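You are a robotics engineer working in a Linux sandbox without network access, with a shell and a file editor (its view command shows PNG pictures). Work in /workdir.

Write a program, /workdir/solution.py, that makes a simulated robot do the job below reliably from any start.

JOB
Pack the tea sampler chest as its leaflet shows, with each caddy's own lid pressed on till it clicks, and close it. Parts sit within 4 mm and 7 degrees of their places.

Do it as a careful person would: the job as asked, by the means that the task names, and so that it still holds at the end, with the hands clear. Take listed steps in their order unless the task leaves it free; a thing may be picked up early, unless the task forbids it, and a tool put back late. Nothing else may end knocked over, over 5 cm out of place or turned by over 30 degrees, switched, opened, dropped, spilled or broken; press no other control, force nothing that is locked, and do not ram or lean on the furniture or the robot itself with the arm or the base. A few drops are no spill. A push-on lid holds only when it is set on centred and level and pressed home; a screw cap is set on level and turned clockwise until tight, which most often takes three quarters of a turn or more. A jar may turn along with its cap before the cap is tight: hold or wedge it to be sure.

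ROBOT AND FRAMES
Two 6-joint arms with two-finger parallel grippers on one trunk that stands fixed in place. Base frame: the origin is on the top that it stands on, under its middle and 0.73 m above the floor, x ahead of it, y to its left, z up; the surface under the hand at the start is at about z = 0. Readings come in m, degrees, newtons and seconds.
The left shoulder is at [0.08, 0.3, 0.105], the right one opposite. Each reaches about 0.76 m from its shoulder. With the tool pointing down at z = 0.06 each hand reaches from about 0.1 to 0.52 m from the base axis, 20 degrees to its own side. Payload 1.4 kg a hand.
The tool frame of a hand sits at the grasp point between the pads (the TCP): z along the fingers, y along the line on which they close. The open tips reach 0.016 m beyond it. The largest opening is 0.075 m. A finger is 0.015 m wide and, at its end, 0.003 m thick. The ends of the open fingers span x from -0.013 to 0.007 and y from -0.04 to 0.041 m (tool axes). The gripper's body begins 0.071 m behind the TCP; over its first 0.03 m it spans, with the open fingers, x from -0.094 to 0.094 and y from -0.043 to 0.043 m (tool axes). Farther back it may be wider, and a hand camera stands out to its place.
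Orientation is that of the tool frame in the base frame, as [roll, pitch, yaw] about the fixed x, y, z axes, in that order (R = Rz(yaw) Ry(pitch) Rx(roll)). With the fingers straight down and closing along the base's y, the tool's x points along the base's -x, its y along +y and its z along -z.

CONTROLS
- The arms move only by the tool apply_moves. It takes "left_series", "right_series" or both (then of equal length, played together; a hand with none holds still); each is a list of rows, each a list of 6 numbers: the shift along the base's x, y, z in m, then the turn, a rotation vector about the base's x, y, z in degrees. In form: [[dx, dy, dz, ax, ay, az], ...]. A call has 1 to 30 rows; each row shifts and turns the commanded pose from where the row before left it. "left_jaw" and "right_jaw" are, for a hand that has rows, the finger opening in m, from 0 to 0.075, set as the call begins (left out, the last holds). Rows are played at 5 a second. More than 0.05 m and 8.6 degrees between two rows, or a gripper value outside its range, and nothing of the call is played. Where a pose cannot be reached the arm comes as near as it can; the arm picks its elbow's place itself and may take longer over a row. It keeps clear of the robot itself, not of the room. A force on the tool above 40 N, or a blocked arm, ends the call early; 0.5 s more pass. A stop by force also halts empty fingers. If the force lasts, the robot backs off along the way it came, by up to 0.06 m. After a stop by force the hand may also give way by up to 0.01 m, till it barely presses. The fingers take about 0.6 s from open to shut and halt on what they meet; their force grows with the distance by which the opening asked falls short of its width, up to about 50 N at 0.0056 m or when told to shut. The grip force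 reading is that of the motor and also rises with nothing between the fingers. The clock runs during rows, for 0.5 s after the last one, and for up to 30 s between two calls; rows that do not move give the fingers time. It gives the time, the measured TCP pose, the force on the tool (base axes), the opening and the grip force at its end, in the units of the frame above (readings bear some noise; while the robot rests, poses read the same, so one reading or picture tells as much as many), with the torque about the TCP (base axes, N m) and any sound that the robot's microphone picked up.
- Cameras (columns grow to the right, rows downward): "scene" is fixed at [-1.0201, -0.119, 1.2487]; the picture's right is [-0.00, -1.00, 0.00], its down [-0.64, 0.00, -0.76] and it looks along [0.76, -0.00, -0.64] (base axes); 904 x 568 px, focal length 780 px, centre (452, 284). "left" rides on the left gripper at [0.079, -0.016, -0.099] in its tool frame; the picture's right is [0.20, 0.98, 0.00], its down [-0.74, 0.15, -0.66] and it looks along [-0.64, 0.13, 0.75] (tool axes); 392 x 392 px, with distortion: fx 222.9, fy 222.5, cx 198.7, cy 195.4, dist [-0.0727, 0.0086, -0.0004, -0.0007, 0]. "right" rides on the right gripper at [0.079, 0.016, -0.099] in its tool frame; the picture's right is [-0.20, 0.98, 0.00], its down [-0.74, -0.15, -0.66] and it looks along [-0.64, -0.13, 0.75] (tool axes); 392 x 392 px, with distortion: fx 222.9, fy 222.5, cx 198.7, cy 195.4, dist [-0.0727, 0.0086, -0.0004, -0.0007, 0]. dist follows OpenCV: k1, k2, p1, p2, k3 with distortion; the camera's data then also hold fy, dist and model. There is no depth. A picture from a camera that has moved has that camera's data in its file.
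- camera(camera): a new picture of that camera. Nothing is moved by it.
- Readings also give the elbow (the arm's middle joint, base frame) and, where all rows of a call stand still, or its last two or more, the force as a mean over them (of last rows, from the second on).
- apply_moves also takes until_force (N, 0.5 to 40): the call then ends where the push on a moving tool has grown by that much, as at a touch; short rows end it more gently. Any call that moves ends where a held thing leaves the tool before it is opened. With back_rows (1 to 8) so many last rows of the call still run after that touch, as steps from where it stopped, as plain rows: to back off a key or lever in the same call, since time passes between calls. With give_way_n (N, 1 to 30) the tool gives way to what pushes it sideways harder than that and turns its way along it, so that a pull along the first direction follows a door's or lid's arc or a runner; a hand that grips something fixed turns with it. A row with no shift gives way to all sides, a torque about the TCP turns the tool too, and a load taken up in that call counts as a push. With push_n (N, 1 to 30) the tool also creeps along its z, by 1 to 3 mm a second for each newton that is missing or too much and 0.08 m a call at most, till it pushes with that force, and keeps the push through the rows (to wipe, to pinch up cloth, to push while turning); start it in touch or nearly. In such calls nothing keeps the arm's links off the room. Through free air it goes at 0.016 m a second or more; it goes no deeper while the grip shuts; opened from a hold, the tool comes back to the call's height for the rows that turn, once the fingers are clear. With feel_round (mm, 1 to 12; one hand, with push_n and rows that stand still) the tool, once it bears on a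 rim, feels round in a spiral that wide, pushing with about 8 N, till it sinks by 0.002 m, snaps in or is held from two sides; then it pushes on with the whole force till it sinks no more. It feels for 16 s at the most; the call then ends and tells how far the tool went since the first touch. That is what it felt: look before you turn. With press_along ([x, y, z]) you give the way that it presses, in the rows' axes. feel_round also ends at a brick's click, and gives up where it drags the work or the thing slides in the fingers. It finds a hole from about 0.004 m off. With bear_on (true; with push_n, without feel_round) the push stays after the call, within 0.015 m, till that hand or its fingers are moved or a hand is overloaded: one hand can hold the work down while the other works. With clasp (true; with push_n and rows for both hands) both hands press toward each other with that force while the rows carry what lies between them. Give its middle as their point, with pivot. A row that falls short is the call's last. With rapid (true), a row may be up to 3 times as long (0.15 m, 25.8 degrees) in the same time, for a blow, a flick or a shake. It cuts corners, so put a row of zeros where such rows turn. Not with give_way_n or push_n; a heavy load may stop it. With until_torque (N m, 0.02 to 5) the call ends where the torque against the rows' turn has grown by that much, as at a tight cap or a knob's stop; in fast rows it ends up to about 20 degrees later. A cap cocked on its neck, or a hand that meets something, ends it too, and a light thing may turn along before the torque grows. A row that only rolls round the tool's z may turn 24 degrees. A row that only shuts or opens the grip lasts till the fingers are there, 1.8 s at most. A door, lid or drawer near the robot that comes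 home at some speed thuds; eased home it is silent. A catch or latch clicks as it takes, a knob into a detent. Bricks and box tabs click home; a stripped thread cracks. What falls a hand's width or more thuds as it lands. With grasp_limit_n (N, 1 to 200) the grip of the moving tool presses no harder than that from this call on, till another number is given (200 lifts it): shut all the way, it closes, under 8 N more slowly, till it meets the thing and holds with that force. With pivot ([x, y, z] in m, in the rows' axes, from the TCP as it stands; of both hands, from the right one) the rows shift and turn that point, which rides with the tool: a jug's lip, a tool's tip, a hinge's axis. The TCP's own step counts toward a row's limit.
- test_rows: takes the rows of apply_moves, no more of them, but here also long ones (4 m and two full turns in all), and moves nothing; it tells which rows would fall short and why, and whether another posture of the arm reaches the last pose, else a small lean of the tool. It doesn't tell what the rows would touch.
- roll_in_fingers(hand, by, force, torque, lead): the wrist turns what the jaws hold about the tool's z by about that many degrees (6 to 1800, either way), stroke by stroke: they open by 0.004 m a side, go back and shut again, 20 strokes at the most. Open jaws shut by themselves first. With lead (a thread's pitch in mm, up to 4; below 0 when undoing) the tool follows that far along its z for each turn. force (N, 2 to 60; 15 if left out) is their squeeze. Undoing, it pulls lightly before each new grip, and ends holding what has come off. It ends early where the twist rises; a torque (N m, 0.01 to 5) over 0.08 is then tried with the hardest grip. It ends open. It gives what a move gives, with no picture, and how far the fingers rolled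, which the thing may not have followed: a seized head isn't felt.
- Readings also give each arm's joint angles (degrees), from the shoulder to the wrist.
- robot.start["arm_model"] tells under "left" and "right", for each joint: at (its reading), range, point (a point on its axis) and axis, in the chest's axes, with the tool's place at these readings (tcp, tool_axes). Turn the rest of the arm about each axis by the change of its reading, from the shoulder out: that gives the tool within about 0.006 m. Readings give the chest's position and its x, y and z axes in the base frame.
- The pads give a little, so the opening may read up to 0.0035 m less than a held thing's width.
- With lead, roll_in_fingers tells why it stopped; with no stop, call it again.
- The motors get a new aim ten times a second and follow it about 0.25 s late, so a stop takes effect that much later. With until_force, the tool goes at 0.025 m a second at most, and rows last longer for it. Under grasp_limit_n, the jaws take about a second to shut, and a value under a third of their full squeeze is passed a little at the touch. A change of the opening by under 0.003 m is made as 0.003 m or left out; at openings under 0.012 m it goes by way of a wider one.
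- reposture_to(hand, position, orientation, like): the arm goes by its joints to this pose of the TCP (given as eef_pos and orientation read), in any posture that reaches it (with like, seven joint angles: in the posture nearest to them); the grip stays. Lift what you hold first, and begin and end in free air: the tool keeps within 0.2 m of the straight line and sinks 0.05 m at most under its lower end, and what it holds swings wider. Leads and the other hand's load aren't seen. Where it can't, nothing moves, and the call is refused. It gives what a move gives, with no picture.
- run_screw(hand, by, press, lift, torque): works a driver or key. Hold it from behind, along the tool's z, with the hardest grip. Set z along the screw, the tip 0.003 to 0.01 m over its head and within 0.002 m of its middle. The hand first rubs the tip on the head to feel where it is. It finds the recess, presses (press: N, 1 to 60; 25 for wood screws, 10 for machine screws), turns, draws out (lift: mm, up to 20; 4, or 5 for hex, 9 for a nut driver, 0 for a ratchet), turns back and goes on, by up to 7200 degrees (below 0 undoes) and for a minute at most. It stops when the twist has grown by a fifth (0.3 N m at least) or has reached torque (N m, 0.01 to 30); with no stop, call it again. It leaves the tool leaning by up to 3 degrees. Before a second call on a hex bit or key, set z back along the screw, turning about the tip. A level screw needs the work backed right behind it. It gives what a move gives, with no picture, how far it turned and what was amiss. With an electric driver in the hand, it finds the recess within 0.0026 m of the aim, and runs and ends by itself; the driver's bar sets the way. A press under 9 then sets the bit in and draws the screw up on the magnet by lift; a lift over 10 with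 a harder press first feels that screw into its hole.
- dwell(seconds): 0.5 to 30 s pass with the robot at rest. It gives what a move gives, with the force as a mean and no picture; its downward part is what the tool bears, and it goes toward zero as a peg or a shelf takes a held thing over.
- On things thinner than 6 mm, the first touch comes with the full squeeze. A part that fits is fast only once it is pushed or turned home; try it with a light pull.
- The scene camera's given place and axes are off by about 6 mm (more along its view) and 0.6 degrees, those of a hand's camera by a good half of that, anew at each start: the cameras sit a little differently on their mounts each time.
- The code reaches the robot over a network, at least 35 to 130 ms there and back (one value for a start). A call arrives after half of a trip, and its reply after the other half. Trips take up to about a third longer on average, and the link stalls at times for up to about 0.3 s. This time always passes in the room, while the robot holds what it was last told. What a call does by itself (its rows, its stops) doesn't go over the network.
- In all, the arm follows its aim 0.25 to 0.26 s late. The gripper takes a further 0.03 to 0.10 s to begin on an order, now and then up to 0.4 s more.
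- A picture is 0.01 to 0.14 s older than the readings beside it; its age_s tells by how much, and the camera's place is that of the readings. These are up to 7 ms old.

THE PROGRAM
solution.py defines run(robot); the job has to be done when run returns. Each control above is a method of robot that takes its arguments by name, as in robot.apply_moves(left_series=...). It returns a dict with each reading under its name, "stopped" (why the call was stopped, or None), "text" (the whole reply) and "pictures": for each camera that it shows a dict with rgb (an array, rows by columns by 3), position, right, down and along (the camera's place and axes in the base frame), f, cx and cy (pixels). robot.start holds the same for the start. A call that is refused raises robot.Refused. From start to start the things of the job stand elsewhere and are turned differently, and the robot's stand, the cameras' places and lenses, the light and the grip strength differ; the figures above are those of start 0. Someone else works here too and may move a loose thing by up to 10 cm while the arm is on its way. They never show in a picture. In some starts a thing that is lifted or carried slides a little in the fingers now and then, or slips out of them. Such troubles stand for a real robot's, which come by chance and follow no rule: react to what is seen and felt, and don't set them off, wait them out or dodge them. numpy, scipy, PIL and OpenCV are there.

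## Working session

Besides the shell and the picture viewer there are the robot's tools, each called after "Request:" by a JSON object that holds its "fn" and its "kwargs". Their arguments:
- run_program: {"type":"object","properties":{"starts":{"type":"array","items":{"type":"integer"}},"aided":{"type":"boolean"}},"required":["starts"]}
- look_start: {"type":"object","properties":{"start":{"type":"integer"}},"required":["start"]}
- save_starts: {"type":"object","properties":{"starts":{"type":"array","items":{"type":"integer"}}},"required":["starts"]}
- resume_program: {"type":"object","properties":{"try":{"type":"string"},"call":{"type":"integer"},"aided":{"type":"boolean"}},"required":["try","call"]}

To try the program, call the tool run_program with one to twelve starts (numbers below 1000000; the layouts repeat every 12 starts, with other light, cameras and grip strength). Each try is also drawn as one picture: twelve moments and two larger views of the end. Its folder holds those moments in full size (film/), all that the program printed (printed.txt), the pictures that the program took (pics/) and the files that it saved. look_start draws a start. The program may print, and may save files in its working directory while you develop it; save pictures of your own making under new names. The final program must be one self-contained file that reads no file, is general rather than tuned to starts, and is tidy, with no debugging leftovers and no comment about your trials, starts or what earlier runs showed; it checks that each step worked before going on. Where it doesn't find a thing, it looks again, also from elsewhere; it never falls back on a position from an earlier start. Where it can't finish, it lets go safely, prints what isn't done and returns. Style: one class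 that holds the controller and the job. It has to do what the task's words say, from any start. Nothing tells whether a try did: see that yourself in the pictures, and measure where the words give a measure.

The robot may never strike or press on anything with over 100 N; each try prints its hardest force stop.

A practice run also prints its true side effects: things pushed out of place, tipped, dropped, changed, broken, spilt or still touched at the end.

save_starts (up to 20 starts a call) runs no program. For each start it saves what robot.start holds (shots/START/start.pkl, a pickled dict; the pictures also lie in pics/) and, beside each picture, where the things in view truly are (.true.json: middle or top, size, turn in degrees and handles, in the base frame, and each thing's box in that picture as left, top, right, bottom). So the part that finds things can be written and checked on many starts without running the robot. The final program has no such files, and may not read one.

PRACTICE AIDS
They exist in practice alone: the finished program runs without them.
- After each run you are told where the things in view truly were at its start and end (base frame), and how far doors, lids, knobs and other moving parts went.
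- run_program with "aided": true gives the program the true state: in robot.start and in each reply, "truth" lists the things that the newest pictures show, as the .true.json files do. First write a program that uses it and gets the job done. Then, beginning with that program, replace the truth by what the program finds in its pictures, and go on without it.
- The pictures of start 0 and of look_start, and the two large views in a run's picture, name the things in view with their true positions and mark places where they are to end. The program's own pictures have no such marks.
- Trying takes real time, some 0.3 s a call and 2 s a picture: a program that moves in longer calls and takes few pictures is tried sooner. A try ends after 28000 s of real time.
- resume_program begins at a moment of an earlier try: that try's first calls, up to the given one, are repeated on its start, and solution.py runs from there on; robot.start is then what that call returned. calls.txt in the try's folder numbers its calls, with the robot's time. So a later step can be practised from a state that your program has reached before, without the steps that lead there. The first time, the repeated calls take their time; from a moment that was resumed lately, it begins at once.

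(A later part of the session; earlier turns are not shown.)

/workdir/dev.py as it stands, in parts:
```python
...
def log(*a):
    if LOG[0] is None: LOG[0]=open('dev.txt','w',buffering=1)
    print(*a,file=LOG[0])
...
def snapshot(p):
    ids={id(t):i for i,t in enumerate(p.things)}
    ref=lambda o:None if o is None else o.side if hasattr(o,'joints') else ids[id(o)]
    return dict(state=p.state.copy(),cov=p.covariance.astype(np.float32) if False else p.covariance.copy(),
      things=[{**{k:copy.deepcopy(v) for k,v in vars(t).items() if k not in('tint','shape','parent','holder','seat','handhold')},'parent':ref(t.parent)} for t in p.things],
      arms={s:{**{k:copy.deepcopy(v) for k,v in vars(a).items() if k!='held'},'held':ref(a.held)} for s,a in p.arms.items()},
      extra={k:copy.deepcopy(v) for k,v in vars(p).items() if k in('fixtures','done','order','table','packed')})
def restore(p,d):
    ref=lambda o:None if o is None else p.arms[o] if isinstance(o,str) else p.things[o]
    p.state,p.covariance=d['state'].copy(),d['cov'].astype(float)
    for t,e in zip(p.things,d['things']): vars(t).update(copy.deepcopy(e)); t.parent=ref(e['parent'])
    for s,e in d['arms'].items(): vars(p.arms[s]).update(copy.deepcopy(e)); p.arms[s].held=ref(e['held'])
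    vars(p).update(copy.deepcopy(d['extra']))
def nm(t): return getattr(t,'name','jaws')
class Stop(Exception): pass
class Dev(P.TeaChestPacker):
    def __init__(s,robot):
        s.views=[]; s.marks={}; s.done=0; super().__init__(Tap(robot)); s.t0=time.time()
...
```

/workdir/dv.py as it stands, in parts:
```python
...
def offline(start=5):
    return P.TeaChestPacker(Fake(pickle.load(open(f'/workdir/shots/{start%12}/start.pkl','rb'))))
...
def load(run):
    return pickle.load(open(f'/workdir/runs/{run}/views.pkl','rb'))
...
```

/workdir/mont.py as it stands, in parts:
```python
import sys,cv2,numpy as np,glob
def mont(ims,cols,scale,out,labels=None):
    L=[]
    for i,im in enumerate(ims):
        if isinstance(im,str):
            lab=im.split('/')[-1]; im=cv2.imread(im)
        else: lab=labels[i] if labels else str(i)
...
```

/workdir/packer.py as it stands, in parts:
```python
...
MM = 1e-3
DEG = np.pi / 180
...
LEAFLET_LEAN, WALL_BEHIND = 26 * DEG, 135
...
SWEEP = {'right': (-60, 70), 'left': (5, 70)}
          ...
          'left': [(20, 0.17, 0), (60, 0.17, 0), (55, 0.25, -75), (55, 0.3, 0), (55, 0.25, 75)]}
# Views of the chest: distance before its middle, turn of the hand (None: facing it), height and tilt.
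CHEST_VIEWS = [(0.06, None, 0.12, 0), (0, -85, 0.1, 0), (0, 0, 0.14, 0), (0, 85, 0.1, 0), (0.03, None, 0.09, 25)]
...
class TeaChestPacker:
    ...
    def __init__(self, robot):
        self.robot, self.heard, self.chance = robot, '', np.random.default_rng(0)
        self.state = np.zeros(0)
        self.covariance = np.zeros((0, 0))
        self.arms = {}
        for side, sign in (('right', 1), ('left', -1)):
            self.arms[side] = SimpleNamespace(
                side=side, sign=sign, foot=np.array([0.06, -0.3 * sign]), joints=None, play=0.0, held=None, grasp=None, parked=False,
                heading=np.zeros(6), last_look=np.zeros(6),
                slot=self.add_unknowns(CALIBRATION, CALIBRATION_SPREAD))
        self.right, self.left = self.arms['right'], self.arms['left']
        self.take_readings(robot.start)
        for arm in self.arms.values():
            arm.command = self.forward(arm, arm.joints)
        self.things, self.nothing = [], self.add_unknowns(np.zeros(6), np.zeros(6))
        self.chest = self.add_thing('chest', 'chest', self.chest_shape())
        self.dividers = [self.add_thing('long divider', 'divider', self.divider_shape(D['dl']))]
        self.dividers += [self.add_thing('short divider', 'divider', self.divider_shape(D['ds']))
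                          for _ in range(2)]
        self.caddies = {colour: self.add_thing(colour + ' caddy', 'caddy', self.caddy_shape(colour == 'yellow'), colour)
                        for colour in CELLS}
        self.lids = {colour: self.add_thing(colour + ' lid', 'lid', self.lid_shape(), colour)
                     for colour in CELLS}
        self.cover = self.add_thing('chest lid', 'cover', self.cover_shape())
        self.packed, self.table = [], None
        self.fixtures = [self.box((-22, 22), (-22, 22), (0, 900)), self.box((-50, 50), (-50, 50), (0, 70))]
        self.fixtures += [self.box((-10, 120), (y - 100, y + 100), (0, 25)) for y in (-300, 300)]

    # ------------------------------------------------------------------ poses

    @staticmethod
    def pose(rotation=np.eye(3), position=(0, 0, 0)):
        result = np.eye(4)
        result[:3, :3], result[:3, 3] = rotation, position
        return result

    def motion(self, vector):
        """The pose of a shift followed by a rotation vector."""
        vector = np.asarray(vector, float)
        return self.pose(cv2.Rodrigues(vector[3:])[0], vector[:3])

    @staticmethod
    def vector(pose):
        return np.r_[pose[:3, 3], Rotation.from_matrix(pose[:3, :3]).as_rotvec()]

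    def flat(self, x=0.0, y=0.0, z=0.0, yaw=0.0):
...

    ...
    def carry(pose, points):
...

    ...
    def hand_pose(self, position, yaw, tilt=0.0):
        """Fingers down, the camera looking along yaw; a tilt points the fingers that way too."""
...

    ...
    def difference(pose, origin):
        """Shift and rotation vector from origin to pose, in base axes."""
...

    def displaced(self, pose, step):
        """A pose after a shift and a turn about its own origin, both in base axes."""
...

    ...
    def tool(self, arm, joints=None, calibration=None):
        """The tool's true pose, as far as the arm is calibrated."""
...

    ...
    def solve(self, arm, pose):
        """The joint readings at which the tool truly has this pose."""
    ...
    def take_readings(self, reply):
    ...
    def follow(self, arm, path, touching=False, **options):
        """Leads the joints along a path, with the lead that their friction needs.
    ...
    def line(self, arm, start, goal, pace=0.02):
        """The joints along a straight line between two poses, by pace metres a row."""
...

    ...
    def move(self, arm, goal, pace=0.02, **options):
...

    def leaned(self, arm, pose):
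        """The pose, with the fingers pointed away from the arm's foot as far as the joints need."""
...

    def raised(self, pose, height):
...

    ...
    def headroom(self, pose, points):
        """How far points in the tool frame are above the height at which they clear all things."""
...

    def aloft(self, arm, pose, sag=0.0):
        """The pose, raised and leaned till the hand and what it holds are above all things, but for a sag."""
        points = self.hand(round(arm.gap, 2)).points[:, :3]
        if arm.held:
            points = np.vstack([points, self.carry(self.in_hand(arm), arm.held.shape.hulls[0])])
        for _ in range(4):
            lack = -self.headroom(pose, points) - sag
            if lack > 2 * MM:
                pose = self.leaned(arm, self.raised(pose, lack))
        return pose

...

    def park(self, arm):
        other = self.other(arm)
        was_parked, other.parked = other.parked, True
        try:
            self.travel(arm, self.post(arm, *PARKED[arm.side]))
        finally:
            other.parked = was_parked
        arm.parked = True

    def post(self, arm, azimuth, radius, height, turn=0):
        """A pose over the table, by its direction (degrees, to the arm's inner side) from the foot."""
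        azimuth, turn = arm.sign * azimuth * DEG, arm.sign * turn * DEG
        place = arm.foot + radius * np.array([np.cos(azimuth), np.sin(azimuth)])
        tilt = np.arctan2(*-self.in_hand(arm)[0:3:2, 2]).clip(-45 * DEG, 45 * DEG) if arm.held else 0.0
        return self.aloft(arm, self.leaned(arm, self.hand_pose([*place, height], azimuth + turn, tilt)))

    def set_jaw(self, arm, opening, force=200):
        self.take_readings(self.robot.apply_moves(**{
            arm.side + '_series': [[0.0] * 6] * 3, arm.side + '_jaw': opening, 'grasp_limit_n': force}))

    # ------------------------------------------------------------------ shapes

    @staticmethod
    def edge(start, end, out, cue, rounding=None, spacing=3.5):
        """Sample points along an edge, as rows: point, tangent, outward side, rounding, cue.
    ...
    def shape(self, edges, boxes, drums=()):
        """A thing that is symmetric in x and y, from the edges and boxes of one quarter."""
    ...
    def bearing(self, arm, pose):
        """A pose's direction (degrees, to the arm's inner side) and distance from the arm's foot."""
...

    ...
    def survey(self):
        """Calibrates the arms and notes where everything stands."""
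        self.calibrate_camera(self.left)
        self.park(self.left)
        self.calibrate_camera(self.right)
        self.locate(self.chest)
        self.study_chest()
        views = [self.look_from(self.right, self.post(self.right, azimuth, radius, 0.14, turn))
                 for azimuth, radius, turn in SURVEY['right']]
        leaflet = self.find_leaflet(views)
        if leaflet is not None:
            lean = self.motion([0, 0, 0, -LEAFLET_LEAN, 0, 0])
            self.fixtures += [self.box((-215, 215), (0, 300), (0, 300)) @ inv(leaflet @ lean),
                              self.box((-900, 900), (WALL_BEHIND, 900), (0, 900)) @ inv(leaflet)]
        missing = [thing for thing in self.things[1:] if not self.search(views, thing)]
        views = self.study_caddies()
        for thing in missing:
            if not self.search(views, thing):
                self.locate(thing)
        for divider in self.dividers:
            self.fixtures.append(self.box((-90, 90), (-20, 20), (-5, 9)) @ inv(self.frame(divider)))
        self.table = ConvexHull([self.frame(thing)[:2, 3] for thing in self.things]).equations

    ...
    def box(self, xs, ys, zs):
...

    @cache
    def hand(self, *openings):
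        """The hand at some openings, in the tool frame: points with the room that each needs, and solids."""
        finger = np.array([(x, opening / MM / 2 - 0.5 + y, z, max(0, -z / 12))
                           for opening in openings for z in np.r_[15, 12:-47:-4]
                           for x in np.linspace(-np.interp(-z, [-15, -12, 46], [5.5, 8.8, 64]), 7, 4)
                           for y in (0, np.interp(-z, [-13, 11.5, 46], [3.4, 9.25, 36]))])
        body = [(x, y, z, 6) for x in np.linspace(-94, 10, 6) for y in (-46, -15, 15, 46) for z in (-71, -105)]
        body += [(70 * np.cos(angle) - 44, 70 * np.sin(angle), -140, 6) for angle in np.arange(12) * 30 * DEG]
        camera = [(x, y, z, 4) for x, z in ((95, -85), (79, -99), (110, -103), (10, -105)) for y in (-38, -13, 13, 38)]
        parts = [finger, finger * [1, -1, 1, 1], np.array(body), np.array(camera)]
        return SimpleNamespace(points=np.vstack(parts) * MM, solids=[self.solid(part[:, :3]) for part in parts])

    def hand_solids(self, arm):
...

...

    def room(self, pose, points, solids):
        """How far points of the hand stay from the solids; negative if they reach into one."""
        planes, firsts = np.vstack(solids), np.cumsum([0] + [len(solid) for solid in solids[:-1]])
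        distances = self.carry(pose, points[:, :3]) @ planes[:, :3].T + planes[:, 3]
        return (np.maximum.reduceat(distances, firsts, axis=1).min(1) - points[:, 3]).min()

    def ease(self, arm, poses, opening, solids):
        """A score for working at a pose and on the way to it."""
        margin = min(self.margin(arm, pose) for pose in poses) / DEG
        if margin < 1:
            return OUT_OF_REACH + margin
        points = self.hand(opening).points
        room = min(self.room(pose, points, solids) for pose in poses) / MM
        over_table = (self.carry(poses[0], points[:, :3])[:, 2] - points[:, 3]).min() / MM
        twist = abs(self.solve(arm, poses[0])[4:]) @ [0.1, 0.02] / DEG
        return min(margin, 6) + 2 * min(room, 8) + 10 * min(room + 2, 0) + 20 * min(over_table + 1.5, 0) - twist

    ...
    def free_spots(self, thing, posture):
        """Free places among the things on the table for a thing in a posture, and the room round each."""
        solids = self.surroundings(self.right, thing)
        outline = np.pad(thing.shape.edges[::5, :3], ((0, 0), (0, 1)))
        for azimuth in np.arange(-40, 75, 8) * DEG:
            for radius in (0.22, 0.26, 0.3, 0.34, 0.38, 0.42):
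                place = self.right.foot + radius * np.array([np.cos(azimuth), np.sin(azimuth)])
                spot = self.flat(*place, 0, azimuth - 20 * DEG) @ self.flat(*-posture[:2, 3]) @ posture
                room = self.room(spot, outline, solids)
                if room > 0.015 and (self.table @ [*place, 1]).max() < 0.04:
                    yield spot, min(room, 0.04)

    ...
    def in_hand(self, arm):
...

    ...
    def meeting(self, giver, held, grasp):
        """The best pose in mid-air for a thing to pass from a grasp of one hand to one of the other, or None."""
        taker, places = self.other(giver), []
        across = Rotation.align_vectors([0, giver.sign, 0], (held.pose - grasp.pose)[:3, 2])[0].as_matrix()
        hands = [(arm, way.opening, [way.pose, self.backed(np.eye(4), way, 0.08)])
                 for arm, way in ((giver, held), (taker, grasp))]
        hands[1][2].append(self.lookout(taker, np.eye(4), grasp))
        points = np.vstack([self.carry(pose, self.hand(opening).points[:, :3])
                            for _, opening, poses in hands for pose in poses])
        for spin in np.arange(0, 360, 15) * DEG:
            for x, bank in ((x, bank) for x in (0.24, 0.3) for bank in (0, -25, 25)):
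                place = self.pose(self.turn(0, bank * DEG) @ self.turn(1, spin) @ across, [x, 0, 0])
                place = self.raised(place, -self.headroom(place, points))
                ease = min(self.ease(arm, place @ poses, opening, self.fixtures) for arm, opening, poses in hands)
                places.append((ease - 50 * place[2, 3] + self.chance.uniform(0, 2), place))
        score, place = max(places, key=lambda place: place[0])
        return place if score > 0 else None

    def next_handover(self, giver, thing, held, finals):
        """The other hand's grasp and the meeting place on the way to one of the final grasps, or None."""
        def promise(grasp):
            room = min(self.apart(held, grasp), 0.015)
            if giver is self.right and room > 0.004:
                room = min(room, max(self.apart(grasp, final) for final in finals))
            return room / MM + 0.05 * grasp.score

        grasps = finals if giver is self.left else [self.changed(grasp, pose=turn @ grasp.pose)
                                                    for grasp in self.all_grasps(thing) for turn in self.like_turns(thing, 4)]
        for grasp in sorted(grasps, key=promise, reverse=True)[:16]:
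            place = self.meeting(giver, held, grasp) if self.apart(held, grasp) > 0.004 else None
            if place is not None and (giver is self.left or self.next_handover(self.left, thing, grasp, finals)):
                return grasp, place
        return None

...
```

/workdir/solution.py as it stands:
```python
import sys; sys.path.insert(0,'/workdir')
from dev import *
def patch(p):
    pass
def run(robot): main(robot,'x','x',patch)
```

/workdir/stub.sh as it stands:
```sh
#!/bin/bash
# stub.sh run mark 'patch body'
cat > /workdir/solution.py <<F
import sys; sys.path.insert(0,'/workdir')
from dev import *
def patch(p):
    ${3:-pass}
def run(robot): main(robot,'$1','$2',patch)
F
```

View /workdir/start0/pics/000_scene.png

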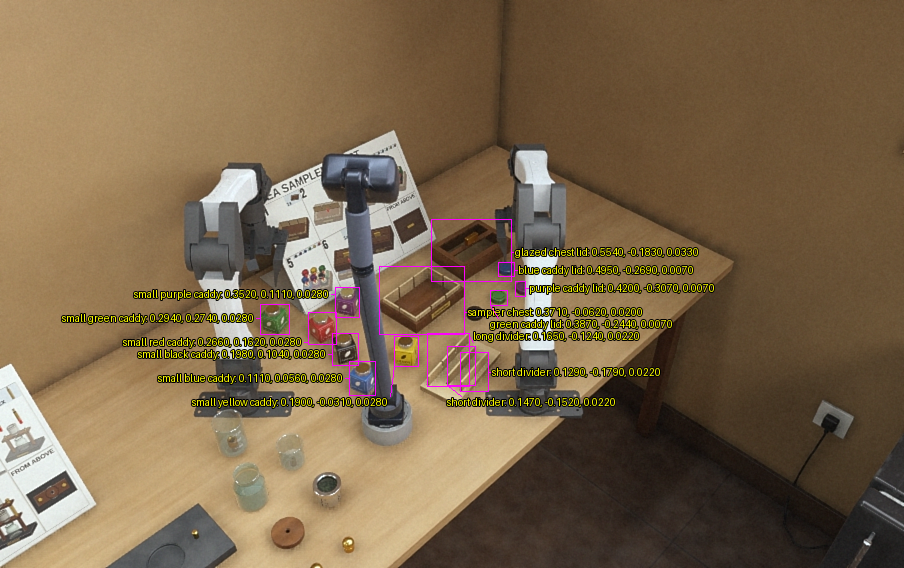

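```bash
cd /workdir && cp packer.py packer_v6.py && python - <<'E'
s=open('packer.py').read()
a=s.index("    def aloft(self, arm, pose, sag=0.0):"); b=s.index("    def park(self, arm):")
s=s[:a]+'''    def bulk(self, arm):
        """Points of a hand and of what it holds, in the tool frame, with the room that each needs."""
        points = self.hand(round(arm.gap, 2)).points
        if not arm.held:
            return points
        return np.vstack([points, np.pad(self.carry(self.in_hand(arm), arm.held.shape.hulls[0]), ((0, 0), (0, 1)))])

    def aloft(self, arm, pose, sag=0.0):
        """The pose, raised and leaned till the hand and what it holds are above all things, but for a sag."""
        points = self.bulk(arm)
        for _ in range(4):
            lack = -self.headroom(pose, points) - sag
            if lack > 2 * MM:
                pose = self.leaned(arm, self.raised(pose, lack))
        return pose

    def other(self, arm):
        return self.left if arm.side == 'right' else self.right

    def retreats(self, arm, pose):
        """Lists of stops by which the tool may draw back from a pose toward the arm's foot."""
        azimuth, radius = self.bearing(arm, pose)
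        drawn = self.aloft(arm, self.leaned(arm, self.flat(*(arm.foot - pose[:2, 3]) / 4, 0.02) @ pose))
        posts = [self.post(arm, np.clip(azimuth, *SWEEP[arm.side]), inner, 0.12)
                 for inner in (0.28, 0.21, 0.14) if inner < max(radius + 0.04, 0.22)]
        return [[], [drawn]] + [[post] for post in posts] + [[drawn, post] for post in posts]

    def route(self, arm, first, last):
        """The joints on the shortest way between two poses aloft that comes no nearer to a fixture than need be."""
        points, solids = self.bulk(arm), self.fixtures + self.hand_solids(self.other(arm))
        wanted = np.minimum(self.rooms(first, points, solids), self.rooms(last, points, solids)).clip(None, 0.008)
        plans = [[first, *out, *back[::-1], last]
                 for out, back in product(self.retreats(arm, first), self.retreats(arm, last))]
        swings = [[joints for leg in zip(stops, stops[1:]) for joints in self.swing(arm, *leg)] for stops in plans]
        routes = []
        for swing in sorted(swings, key=len):
            poses = [self.aloft(arm, self.tool(arm, joints), 0.006) for joints in swing[:-1]]
            lack = max((wanted - self.rooms(pose, points, solids)).max() for pose in poses)
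            routes.append((lack + 1e-4 * len(swing), [self.solve(arm, pose) for pose in poses] + swing[-1:]))
            if lack < 3 * MM:
                break
        return min(routes, key=lambda route: route[0])[1]

    def travel(self, arm, goal, **options):
        """Takes the tool over all things to a pose."""
        other, start = self.other(arm), self.tool(arm)
        if not other.parked and not other.held:
            self.park(other)
        arm.parked, step = False, self.difference(goal, start)
        if norm(step[:2]) < 0.012 and norm(step[3:]) < 10 * DEG:
            return self.move(arm, goal, **options)
        first, last = self.aloft(arm, start), self.aloft(arm, goal)
        path = self.line(arm, start, first) if first is not start else []
        path += self.route(arm, first, last)
        path += self.line(arm, last, goal) if last is not goal else []
        return self.follow(arm, path, **options)

'''+s[b:]
a=s.index("    def post(self, arm, azimuth"); b=s.index("    def set_jaw(self")
s=s[:a]+'''    def post(self, arm, azimuth, radius, height, turn=0):
        """A pose over the table, by its direction (degrees, to the arm's inner side) and distance from the foot.

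        It is nearer to the foot if the leaflet is in the way.
        """
        azimuth, turn = arm.sign * azimuth * DEG, arm.sign * turn * DEG
        tilt = np.arctan2(*-self.in_hand(arm)[0:3:2, 2]).clip(-45 * DEG, 45 * DEG) if arm.held else 0.0
        for radius in np.arange(radius, 0.125, -0.015):
            place = arm.foot + radius * np.array([np.cos(azimuth), np.sin(azimuth)])
            pose = self.aloft(arm, self.leaned(arm, self.hand_pose([*place, height], azimuth + turn, tilt)))
            if self.leaflet is None or self.room(pose, self.bulk(arm), [self.leaflet]) > 0.01:
                break
        return pose

'''+s[b:]
a=s.index("    def room(self, pose"); b=s.index("    def ease(self")
s=s[:a]+'''    def rooms(self, pose, points, solids):
        """How far points of the hand stay from each of the solids; negative if they reach into it."""
        planes, firsts = np.vstack(solids), np.cumsum([0] + [len(solid) for solid in solids[:-1]])
        distances = self.carry(pose, points[:, :3]) @ planes[:, :3].T + planes[:, 3]
        return (np.maximum.reduceat(distances, firsts, axis=1) - points[:, 3:]).min(0)

    def room(self, pose, points, solids):
        return self.rooms(pose, points, solids).min()

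'''+s[b:]
s=s.replace('''            self.fixtures += [self.box((-215, 215), (0, 300), (0, 300)) @ inv(leaflet @ lean),
                              self.box((-900, 900), (WALL_BEHIND, 900), (0, 900)) @ inv(leaflet)]
''','''            self.leaflet = self.box((-222, 222), (-7, 300), (0, 307)) @ inv(leaflet @ lean)
            self.fixtures += [self.leaflet, self.box((-900, 900), (WALL_BEHIND, 900), (0, 900)) @ inv(leaflet)]
''')
s=s.replace("self.packed, self.table = [], None","self.packed, self.table, self.leaflet = [], None, None")
open('packer.py','w').write(s)
d=open('dev.py').read()
d=d.replace("""    vars(p).update(copy.deepcopy(d['extra']))
""","""    vars(p).update(copy.deepcopy(d['extra']))
    if len(p.fixtures)>5:
        if 'leaflet' not in d['extra']: p.fixtures[4]=p.fixtures[4]-[0,0,0,.007]
        p.leaflet=p.fixtures[4]
""").replace("'table','packed')","'table','packed','leaflet')")
open('dev.py','w').write(d)
E
cat dv.py; cat runs/030_start58/dev.txt | sed -n '/lost green caddy/,$p' | head -40
```

```text
# dev helpers: offline packer, overlays, dimension fits
import pickle,numpy as np,cv2,importlib,copy
import packer as P
from packer import *
from mont import mont
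np.set_printoptions(precision=2,suppress=True,linewidth=170)
class Fake:
    def __init__(s,start): s.start=start; s.pic=None
    def camera(s,camera): return {'pictures':{camera:s.pic}}
def offline(start=5):
    return P.TeaChestPacker(Fake(pickle.load(open(f'/workdir/shots/{start%12}/start.pkl','rb'))))
def show(p,arm,joints,play,gap,pic):
    arm.joints,arm.play,arm.gap=joints,play,gap; p.robot.pic=pic
    v=p.take_picture(arm); v.raw=pic['rgb']; return v
def overlay(p,v,items,scale=2,crop=None,gamma=.8):
    """items: (thing,pose or None)"""
    im=cv2.resize((255*(v.raw[:,:,::-1]/255.)**gamma).astype(np.uint8),None,fx=scale,fy=scale,interpolation=cv2.INTER_CUBIC)
    cols=[(0,255,0),(255,255,0),(0,255,0),(255,0,255),(255,0,255)]+[(255,255,255)]*3
    for t,M in items:
        if M is None: M=p.seen_from(v.arm,t)
        pts,_,_,cu=p.visible_edges(v,p.assembly(t),M,p.obstacles(v,t))
        for u,c in zip((p.project(v,pts)+.5)*scale-.5,cu): cv2.circle(im,(int(u[0]*16),int(u[1]*16)),12,cols[c],-1,cv2.LINE_AA,4)
    if crop:
        t,M=items[0]
        if M is None: M=p.seen_from(v.arm,t)
        c=(p.project(v,p.carry(M,[[0,0,t.shape.size[2]*.6 if hasattr(t.shape,'size') else 0]]))[0]*scale).astype(int); r=int(crop*scale)
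        c=np.clip(c,0,im.shape[0]); im=cv2.copyMakeBorder(im,r,r,r,r,0)[c[1]:c[1]+2*r,c[0]:c[0]+2*r]
    return im
def tthing(p,name):
    w=name.split()
    if name=='sampler chest': return p.chest
    if name=='glazed chest lid': return p.cover
    if name=='long divider': return p.dividers[0]
    if name=='short divider': return p.dividers[1]
    if name.endswith('caddy lid'): return p.lids[w[0]]
    if name.endswith('caddy'): return p.caddies[w[1]]
def tpose(p,t): return p.flat(*t['centre'][:2],t['foot_top_z'][0],t['yaw']*DEG)
def cov(p,arm,t): return p.uncertainty(arm,t)
def load(run):
    return pickle.load(open(f'/workdir/runs/{run}/views.pkl','rb'))
def replay(p,V,full=False):
    e=V['snap']['arms'][V['side']]
    if full:
        import dev; dev.restore(p,V['snap'])
    return show(p,p.arms[V['side']],e['joints'],e['play'],e['gap'],V['pic'])
def mk(p,t,gap=None):
    if t.kind=='jaws': return p.jaws_shape(gap)
    if t.kind=='divider': return p.divider_shape(P.D['dl'] if 'long' in t.name else P.D['ds'])
    return getattr(p,t.kind+'_shape')()
def adj(M):
    R=M[:3,:3]; x,y,z=M[:3,3]; K=np.array([[0,-z,y],[z,0,-x],[-y,x,0]]); return np.block([[R,K@R],[np.zeros((3,3)),R]])
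def dimfit(p,obs,free,reaches=(5,4,3,2,2,2),camsd=(.5,.12),thingsd=(10,10,.3,.2,.2,10)):
    """obs: list of (view,cam pose,thing). Things' bases are changed."""
    views=list({id(v):v for v,_,_ in obs}.values()); things=list({id(t):t for _,_,t in obs}.values())
    vi={id(v):i for i,v in enumerate(views)}; ti={id(t):i for i,t in enumerate(things)}
    nd=len(free); n=nd+6*len(views)+6*len(things); x=np.zeros(n)
    pr=np.r_[np.full(nd,1/9.),np.tile(1/np.square(np.repeat(camsd,3)*MM_DEG),len(views)),np.tile(1/np.square(np.array(thingsd)*MM_DEG),len(things))]
    W={id(t):p.frame(t) for t in things}; OB={(id(v),id(t)):o for v,_,t in obs for o in [v.obst[id(t)]]}
    for R in reaches:
        A=np.diag(pr); b=-pr*x; b[:nd]=0; res=[]
        for v,C,t in obs:
            sv=slice(nd+6*vi[id(v)],nd+6*vi[id(v)]+6); st=slice(nd+6*len(views)+6*ti[id(t)],nd+6*len(views)+6*ti[id(t)]+6)
            M=p.motion(x[sv])@inv(C)@W[id(t)]@p.motion(x[st]); ob=OB[id(v),id(t)]
            t.shape=mk(p,t,v.gap); off,rows,w=p.find_edges(v,t,M,ob,R)
            if len(off)==0: continue
            p0=p.visible_edges(v,t,M,ob)[0]; J=np.zeros((len(off),n)); ok=True
            for k,name in enumerate(free):
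                P.D[name]+=1e-4; t.shape=mk(p,t,v.gap); p1=p.visible_edges(v,t,M,ob)[0]; P.D[name]-=1e-4
                if len(p1)!=len(p0): ok=False; break
                J[:,k]=(((p1-p0)@M[:3,:3])*rows[:,:3]).sum(1)/1e-4
            if not ok: continue
            J[:,sv]=rows@adj(inv(M)); J[:,st]=rows; w=w/(1+(off/(.25*R))**2)/(.25*R)**2/4
            A+=J.T@(J*w[:,None]); b+=J.T@(w*off); res.append(off[w>0])
        d=np.linalg.solve(A,b); x+=d
        for k,name in enumerate(free): P.D[name]+=d[k]
    sd=np.sqrt(np.diag(inv(A)))
    print({k:(round(float(P.D[k]),2),round(float(s),2)) for k,s in zip(free,sd)},'mad',np.median(abs(np.concatenate(res))).round(2))
    out=[]
    for v,C,t in obs:
        i=nd+6*vi[id(v)]; j=nd+6*len(views)+6*ti[id(t)]; t.shape=mk(p,t,v.gap); out.append((v,t,p.motion(x[i:i+6])@inv(C)@W[id(t)]@p.motion(x[j:j+6])))
    return out

def truths(V):
    T={}
    for v in V:
        for t in v['truth'] or []:
            k=t['name']
            if k=='short divider' and any(o['name']==k and abs(np.subtract(o['centre'],t['centre'])).max()>.01 for o in T.values() if o is T.get(k)): k+='2'
            T.setdefault(k,t)
    return T
def errors(p,T,G=np.eye(4)):
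    """estimated minus true, in the thing's frame; G: true->est"""
    out={}
    for t in p.things:
        if t.base is None: continue
        c=[x for x in T.values() if tthing(p,x['name']) is not None and tthing(p,x['name']).name==t.name]
        if not c: continue
        E=p.frame(t); M=min((G@tpose(p,x) for x in c),key=lambda M:norm(M[:2,3]-E[:2,3]))
        out[t.name+('2' if t is p.dividers[2] else '')]=p.vector(inv(p.nearest_turn(t,M,E))@E)/MM_DEG
    return out
== lost green caddy call 209 t 408 real 840 {'camera': 94, 'apply_moves': 607, 'dwell': 1}
   #211 jaw 70 -> 70.4 0.0
  locate green caddy
   v62 track green caddy True n124 s0.86 e369 [ 0.6 -1.  -0.2 -0.7  0.1 -0. ]
   v63 track green caddy True n67 s0.83 e151 [ 0.2  0.  -0.2  0.1  0.  -0. ]
   v64 track green caddy True n75 s0.74 e140 [ 0.3  0.2  0.1  0.3  0.  -0.1]
   v62 rummage green caddy True 34s [253.7  73.3  22. ] tilt 90
   TRUE [267.  75.  22.] tilt 90
  relay green caddy
  turn_over green caddy
  take left green caddy w44 o66 score 21 lean 0
   v65 track green caddy False n32 s0.24 e-427 [ 0. -0.  0.  0.  0.  0.]
  locate green caddy
   v66 rummage green caddy False 26s [253.7  73.3  22. ] tilt 90
   TRUE [225.  47.  22.] tilt 90
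   v69 rummage green caddy False 1s [253.7  73.3  22. ] tilt 90
   TRUE [212.  73.  22.] tilt 90
   v72 rummage green caddy False 35s [253.7  73.3  22. ] tilt 90
   TRUE [212.  73.  22.] tilt 90
FAILED green caddy
FAILED 
```

```bash
cd /workdir && ./stub.sh 030_start58 'lost green caddy' "prep(p,6,calib=False)" && cat solution.py
```

```text
import sys; sys.path.insert(0,'/workdir')
from dev import *
def patch(p):
    prep(p,6,calib=False)
def run(robot): main(robot,'030_start58','lost green caddy',patch)
```

Request:
{"fn": "resume_program", "kwargs": {"try": "030_start58", "call": 209, "aided": true}}

```text
start 58: the program ran to its end; ended at 550 s after 62 calls; force stops 0; side effects: none; picture: runs/031_start58/film.png
truly, at the start (base frame, m): sampler chest middle [0.334, -0.206, 0.02], turned -37.0 degrees; long divider middle [0.115, -0.113, 0.022], turned -33.0 degrees; short divider middle [0.079, -0.168, 0.022], turned -33.0 degrees; short divider middle [0.097, -0.14, 0.022], turned -33.0 degrees; small red caddy middle [0.258, 0.002, 0.028], turned -45.0 degrees; small yellow caddy middle [0.244, -0.098, 0.028], turned -66.0 degrees; small green caddy middle [0.206, 0.069, 0.028], turned -54.0 degrees; small blue caddy middle [0.162, 0.012, 0.028], turned -48.0 degrees; small purple caddy middle [0.305, -0.04, 0.028], turned -51.0 degrees; small black caddy middle [0.205, -0.035, 0.028], turned -45.0 degrees; glazed chest lid middle [0.574, -0.344, 0.033], turned -46.0 degrees; red caddy lid middle [0.358, -0.537, 0.007], turned -62.0 degrees; yellow caddy lid middle [0.515, -0.488, 0.007], turned -6.0 degrees; green caddy lid middle [0.305, -0.345, 0.007], turned -73.0 degrees; blue caddy lid middle [0.362, -0.42, 0.007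], turned -32.0 degrees; purple caddy lid middle [0.393, -0.479, 0.007], turned -31.0 degrees
truly, at the end (base frame, m): sampler chest middle [0.332, -0.207, 0.02], turned -37.0 degrees; long divider middle [0.331, -0.207, 0.023], turned 143.0 degrees; short divider middle [0.352, -0.222, 0.023], turned -127.0 degrees; short divider middle [0.311, -0.191, 0.023], turned -127.0 degrees; small red caddy middle [0.308, -0.156, 0.034], turned -38.0 degrees; small yellow caddy middle [0.346, -0.186, 0.034], turned -37.0 degrees; small green caddy middle [0.388, -0.217, 0.034], turned -37.0 degrees; small blue caddy middle [0.275, -0.196, 0.034], turned -38.0 degrees; small purple caddy middle [0.317, -0.228, 0.034], turned -127.0 degrees; small black caddy middle [0.358, -0.26, 0.034], turned -127.0 degrees; glazed chest lid middle [0.574, -0.344, 0.033], turned -46.0 degrees; red caddy lid middle [0.358, -0.537, 0.007], turned -62.0 degrees; yellow caddy lid middle [0.515, -0.488, 0.007], turned -6.0 degrees; green caddy lid middle [0.305, -0.345, 0.007], turned -73.0 degrees; blue caddy lid middle [0.362, -0.42, 0.007], turned -32.0 degrees; purple caddy lid middle [0.393, -0.479, 0.007], turned -31.0 degrees
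Not packed: red lid, yellow lid, green lid, blue lid, purple lid, black lid, chest lid.
done 9
```

```bash
cd /workdir && cat runs/031_start58/dev.txt | cut -c1-170 | head -70; cp runs/030_start58/marks.pkl /tmp/m.pkl; python - <<'E'
import pickle
a=pickle.load(open('/workdir/runs/030_start58/marks.pkl','rb')); b=pickle.load(open('/workdir/runs/031_start58/marks.pkl','rb'))
b['surveyed']=a['surveyed']; pickle.dump(b,open('/workdir/runs/031_start58/marks.pkl','wb'))
E
python t60.py '031*'
```

```text
   #210 jaw 70 -> 70.4 0.1
   #213 jaw 70 -> 70.4 0.0
  locate green caddy
   v0 track green caddy True n124 s0.86 e368 [-0.6  1.6 -1.   0.6 -0.1 -0. ]
   v1 track green caddy True n65 s0.81 e148 [-0.3 -0.2 -0.2 -0.3 -0.1 -0. ]
   v2 track green caddy True n67 s0.74 e134 [-0.3 -0.5  0.5 -0.2 -0.  -0.1]
   v0 rummage green caddy True 29s [253.8  73.8  22. ] tilt 90
   TRUE [267.  75.  22.] tilt 90
  relay green caddy
  turn_over green caddy
  take right green caddy w44 o66 score 18 lean 30
   v3 track green caddy True n111 s0.79 e457 [-0.2  0.9 -0.   0.   0.   0. ]
   v4 track green caddy True n111 s0.97 e580 [-0.2  0.4  0.  -0.   0.   0. ]
   #225 jaw 0 -> 43.3 31.9
== took green caddy call 226 t 462 real 107 {'apply_moves': 66, 'camera': 9}
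   v5 track green caddy True n87 s0.93 e413 [-0.5  0.2 -0.1  0.   0.7  0.3]
  hand_over from right at [240.    0.  267.5] width 44.0 apart 5.9 [  38.5  -21.   111.4   41.8   23.4 -108.8] [-45.5 -34.8 153.3 -38.1 -29.5 -32. ]
   v6 track green caddy True n91 s0.98 e525 [-0.   0.  -0.1 -0.  -0.   0.1]
   v7 track green caddy True n121 s0.68 e318 [ 3.   0.5  2.6 -0.7  0.1  0.6]
   v8 track green caddy True n102 s0.83 e400 [-0.9  0.9 -2.6 -0.2  0.4 -0.4]
   v9 track green caddy True n103 s0.84 e448 [ 0.5  0.7 -1.3 -0.1 -0.  -0.1]
   #240 jaw 0 -> 43.6 31.7
   #241 jaw 66 -> 66.2 0.0
== passed call 243 t 497 real 178 {'apply_moves': 129, 'camera': 15}
   v10 track green caddy True n101 s0.90 e546 [ 0.9  0.1 -0.8  0.2 -0.3 -0.1]
  hand_over from left at [300.    0.  172.8] width 44.0 apart 14.7 [-44.5 -16.9 158.3 -44.4  -7.4 108.5] [ 44.9 -37.1 151.6 -20.8   7.1 -14.8]
   v11 track green caddy True n108 s0.96 e636 [ 0.3 -0.  -0.   0.  -0.1 -0. ]
   v12 track green caddy True n132 s0.69 e377 [-3.7  6.9 -0.9  1.5 -0.3 -0.5]
   v13 track green caddy True n95 s0.62 e252 [-0.5 -1.7  0.7  0.   0.1  0.1]
   v14 track green caddy True n87 s0.69 e326 [ 1.   0.8  0.2  0.9 -0.6  0. ]
   #255 jaw 0 -> 43.1 36.2
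   #256 jaw 66 -> 66.4 0.1
== passed+ call 258 t 527 real 230 {'apply_moves': 172, 'camera': 20}
   v15 track green caddy True n100 s0.64 e411 [-0.3 -1.7  0.3 -0.7  0.6 -0.1]
   v16 track green caddy True n118 s0.82 e626 [ 0.1 -0.3  0.3 -0.6 -0.1  0. ]
   v16 track chest True n196 s0.85 e863 [ 0.3  0.8 -0.3  0.1 -0.  -0.1]
   #262 to [ 0.  0. 40.] -> [ 0.4  0.7 41.3 -0.2 -0.2 -0.3] F [-0.3 -0.8  0.8]
   v17 track green caddy True n118 s0.83 e626 [-0.  -0.1  0.1 -0.3  0.1 -0.1]
   v17 track chest True n173 s0.82 e881 [-0.2  0.3 -0.4  0.1 -0.  -0.1]
   #264 to [ 0.  0. 26.] -> [-0.6  1.4 26.1  0.  -0.  -0.2] F [ 2.5  0.8 -0.4]
   #265 to [ 0.  0. 22.] -> [-0.7  0.4 20.5  0.2  0.1  0.2] F [-0.5  0.3 -0.2]
   #266 to [0. 0. 2.] -> [ 1.2 -0.4  2.1 -0.1 -0.2 -0. ] F [-0.7  0.3  0.7]
   #268 jaw 48 -> 48.2 0.1
   v18 track chest True n213 s0.89 e1050 [-0.2  0.3  0.4  0.   0.1  0. ]
   v18 track green caddy True n69 s0.80 e232 [0.  0.2 0.  0.1 0.  0. ]
== done 9 call 270 t 546 real 261 {'apply_moves': 199, 'camera': 24}
031_start58 10 {'rleaf': (10, 223), 'lleaf': (-8, 233), 'lwall': (-42, 258)} 
```

View /workdir/runs/031_start58/film.png

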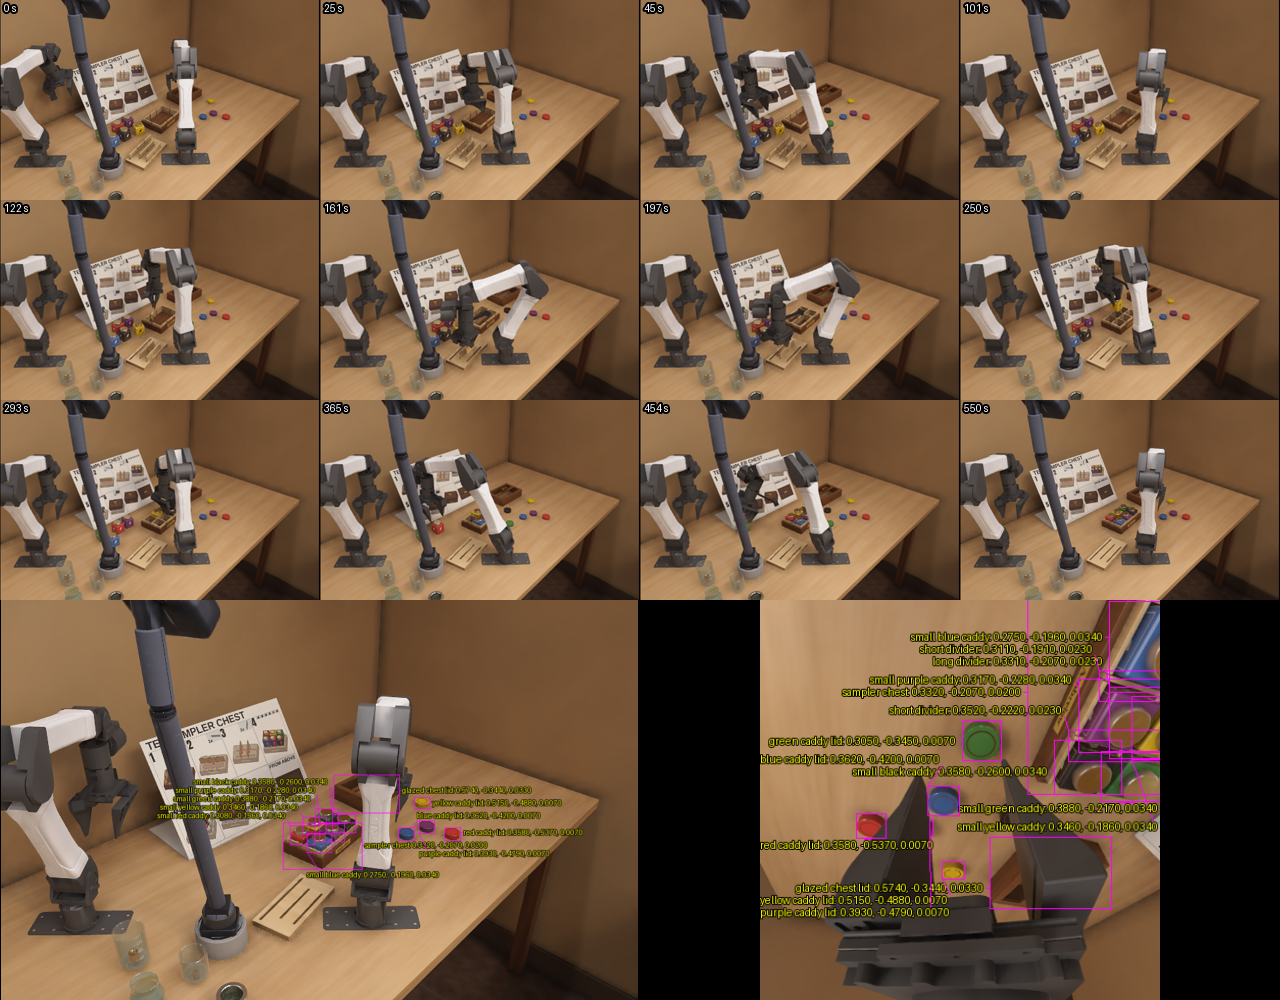

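```bash
cd /workdir && cat > t62.py <<'E'
from dv import *
import dev,sys
run='runs/'+sys.argv[1]; N=int(sys.argv[2])
L=pickle.load(open(run+'/log.pkl','rb')); M=pickle.load(open(run+'/marks.pkl','rb')); p=offline(0); dev.restore(p,M['surveyed'][1])
for n,name,k,r in L:
    if name!='apply_moves': continue
    side='left' if 'left_series' in k else 'right'; arm=p.arms[side]; T=p.tool(arm)
    if N-1<=n<=N+1:
        o=[]
        for row in k[side+'_series']:
            T=p.displaced(T,np.array(row)*[1,1,1,DEG,DEG,DEG]); o.append(p.rooms(T,p.hand(.066).points,p.fixtures[4:6])/MM)
        print(n,side,np.round(o).astype(int).T,T[:3,3])
    p.take_readings(r)
E
python t62.py 031_start58 233
```

```text
233 left [[30 24 19 16  6 -2 -7 -8]
 [80 77 72 67 62 58 55 54]] [0.2 0.1 0.2]
```

```bash
cd /workdir && python - <<'E'
s=open('packer.py').read()
a=s.index("        points = np.vstack([self.carry(pose, self.hand(opening).points[:, :3])\n                            for _, opening, poses in hands"); b=s.index("    def next_handover(self")
s=s[:a]+'''        points = np.vstack([self.carry(pose, self.hand(opening).points[:, :3])
                            for _, opening, poses in hands for pose in poses])
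        points = np.pad(points[ConvexHull(points).vertices], ((0, 0), (0, 1)))
        for spin, bank, (x, y) in product(range(0, 360, 15), (0, -25, 25), MEETING_PLACES):
            place = self.pose(self.turn(0, bank * DEG) @ self.turn(1, spin * DEG) @ across, [x, y, 0])
            place = self.raised(place, -self.headroom(place, points))
            ease = min(self.ease(arm, place @ poses, opening, self.fixtures) for arm, opening, poses in hands)
            cramped = (0.03 - self.rooms(place, points, self.fixtures)).clip(0).sum()
            if ease > 50 * place[2, 3]:
                places.append((ease - 50 * place[2, 3] - 400 * cramped + self.chance.uniform(0, 2), place))
        return max(places, key=lambda place: place[0])[1] if places else None

'''+s[b:]
s=s.replace("# Views of the chest:","MEETING_PLACES = [(0.24, 0), (0.3, 0), (0.24, -0.06)]\n# Views of the chest:")
open('packer.py','w').write(s)
E
grep -n "ease > 50" packer.py; cat t59.py | head -30
```

```text
1663:            if ease > 50 * place[2, 3]:
# offline survey search on recorded views: identity errors and misses
from dv import *
import dev,glob,sys
for run in sorted(sum((glob.glob('runs/'+a) for a in sys.argv[1:]),[])):
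    V=load(run[5:]); M=pickle.load(open(run+'/marks.pkl','rb')); p=offline(0); T=truths(V[:24]); s=M['surveyed'][1]
    W=[w for w in V if w['n']<=M['surveyed'][0] and (w['by'][-3] in('survey','study_caddies')) and 'look_from' in w['by']]
    vs=[replay(p,w,True) for w in W]; dev.restore(p,s); out=[]
    for t in p.things[4:16]:
        c=[x for x in T.values() if tthing(p,x['name']) is t]; t.true=np.array(c[0]['centre'][:2]) if c else None
    for t in p.things[4:16]: t.base0=t.base; t.base=None
    for t in p.things[4:16]:
        good=bad=0
        for v in vs:
            f=p.best_fit(v,t)
            if f:
                xy=(p.camera_pose(v.arm)@f.pose)[:2,3]; ref=t.true if t.true is not None else t.base0[:2,3]
                if norm(xy-ref)<.03: good+=1
                else: bad+=1; out.append('[%s e%.0f at %s]'%(t.name,f.evidence,(xy/MM).round()))
        out.append(str(good))
        if t.kind=='caddy': t.base=t.base0
    print(run[5:],' '.join(out))
```

```bash
cd /workdir && python - <<'E'
s=open('packer.py').read()
s=s.replace('''        points = np.vstack([self.carry(pose, self.hand(opening).points[:, :3])
                            for _, opening, poses in hands for pose in poses])
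        points = np.pad(points[ConvexHull(points).vertices], ((0, 0), (0, 1)))
''','''        points = self.bare(np.vstack([self.carry(pose, self.hand(opening).points[:, :3])
                                      for _, opening, poses in hands for pose in poses]))
''')
s=s.replace("np.pad(self.carry(self.in_hand(arm), arm.held.shape.hulls[0]), ((0, 0), (0, 1)))","self.bare(self.carry(self.in_hand(arm), arm.held.shape.hulls[0]))")
s=s.replace("np.pad(thing.shape.edges[::5, :3], ((0, 0), (0, 1)))","self.bare(thing.shape.edges[::5, :3])")
s=s.replace('''    @cache
    def hand(self, *openings):''','''    @staticmethod
    def bare(points):
        """Points that need no room round them."""
        return np.pad(points, ((0, 0), (0, 1)))

    @cache
    def hand(self, *openings):''')
open('packer.py','w').write(s)
E
./stub.sh x x
```

```text
(no output)
```

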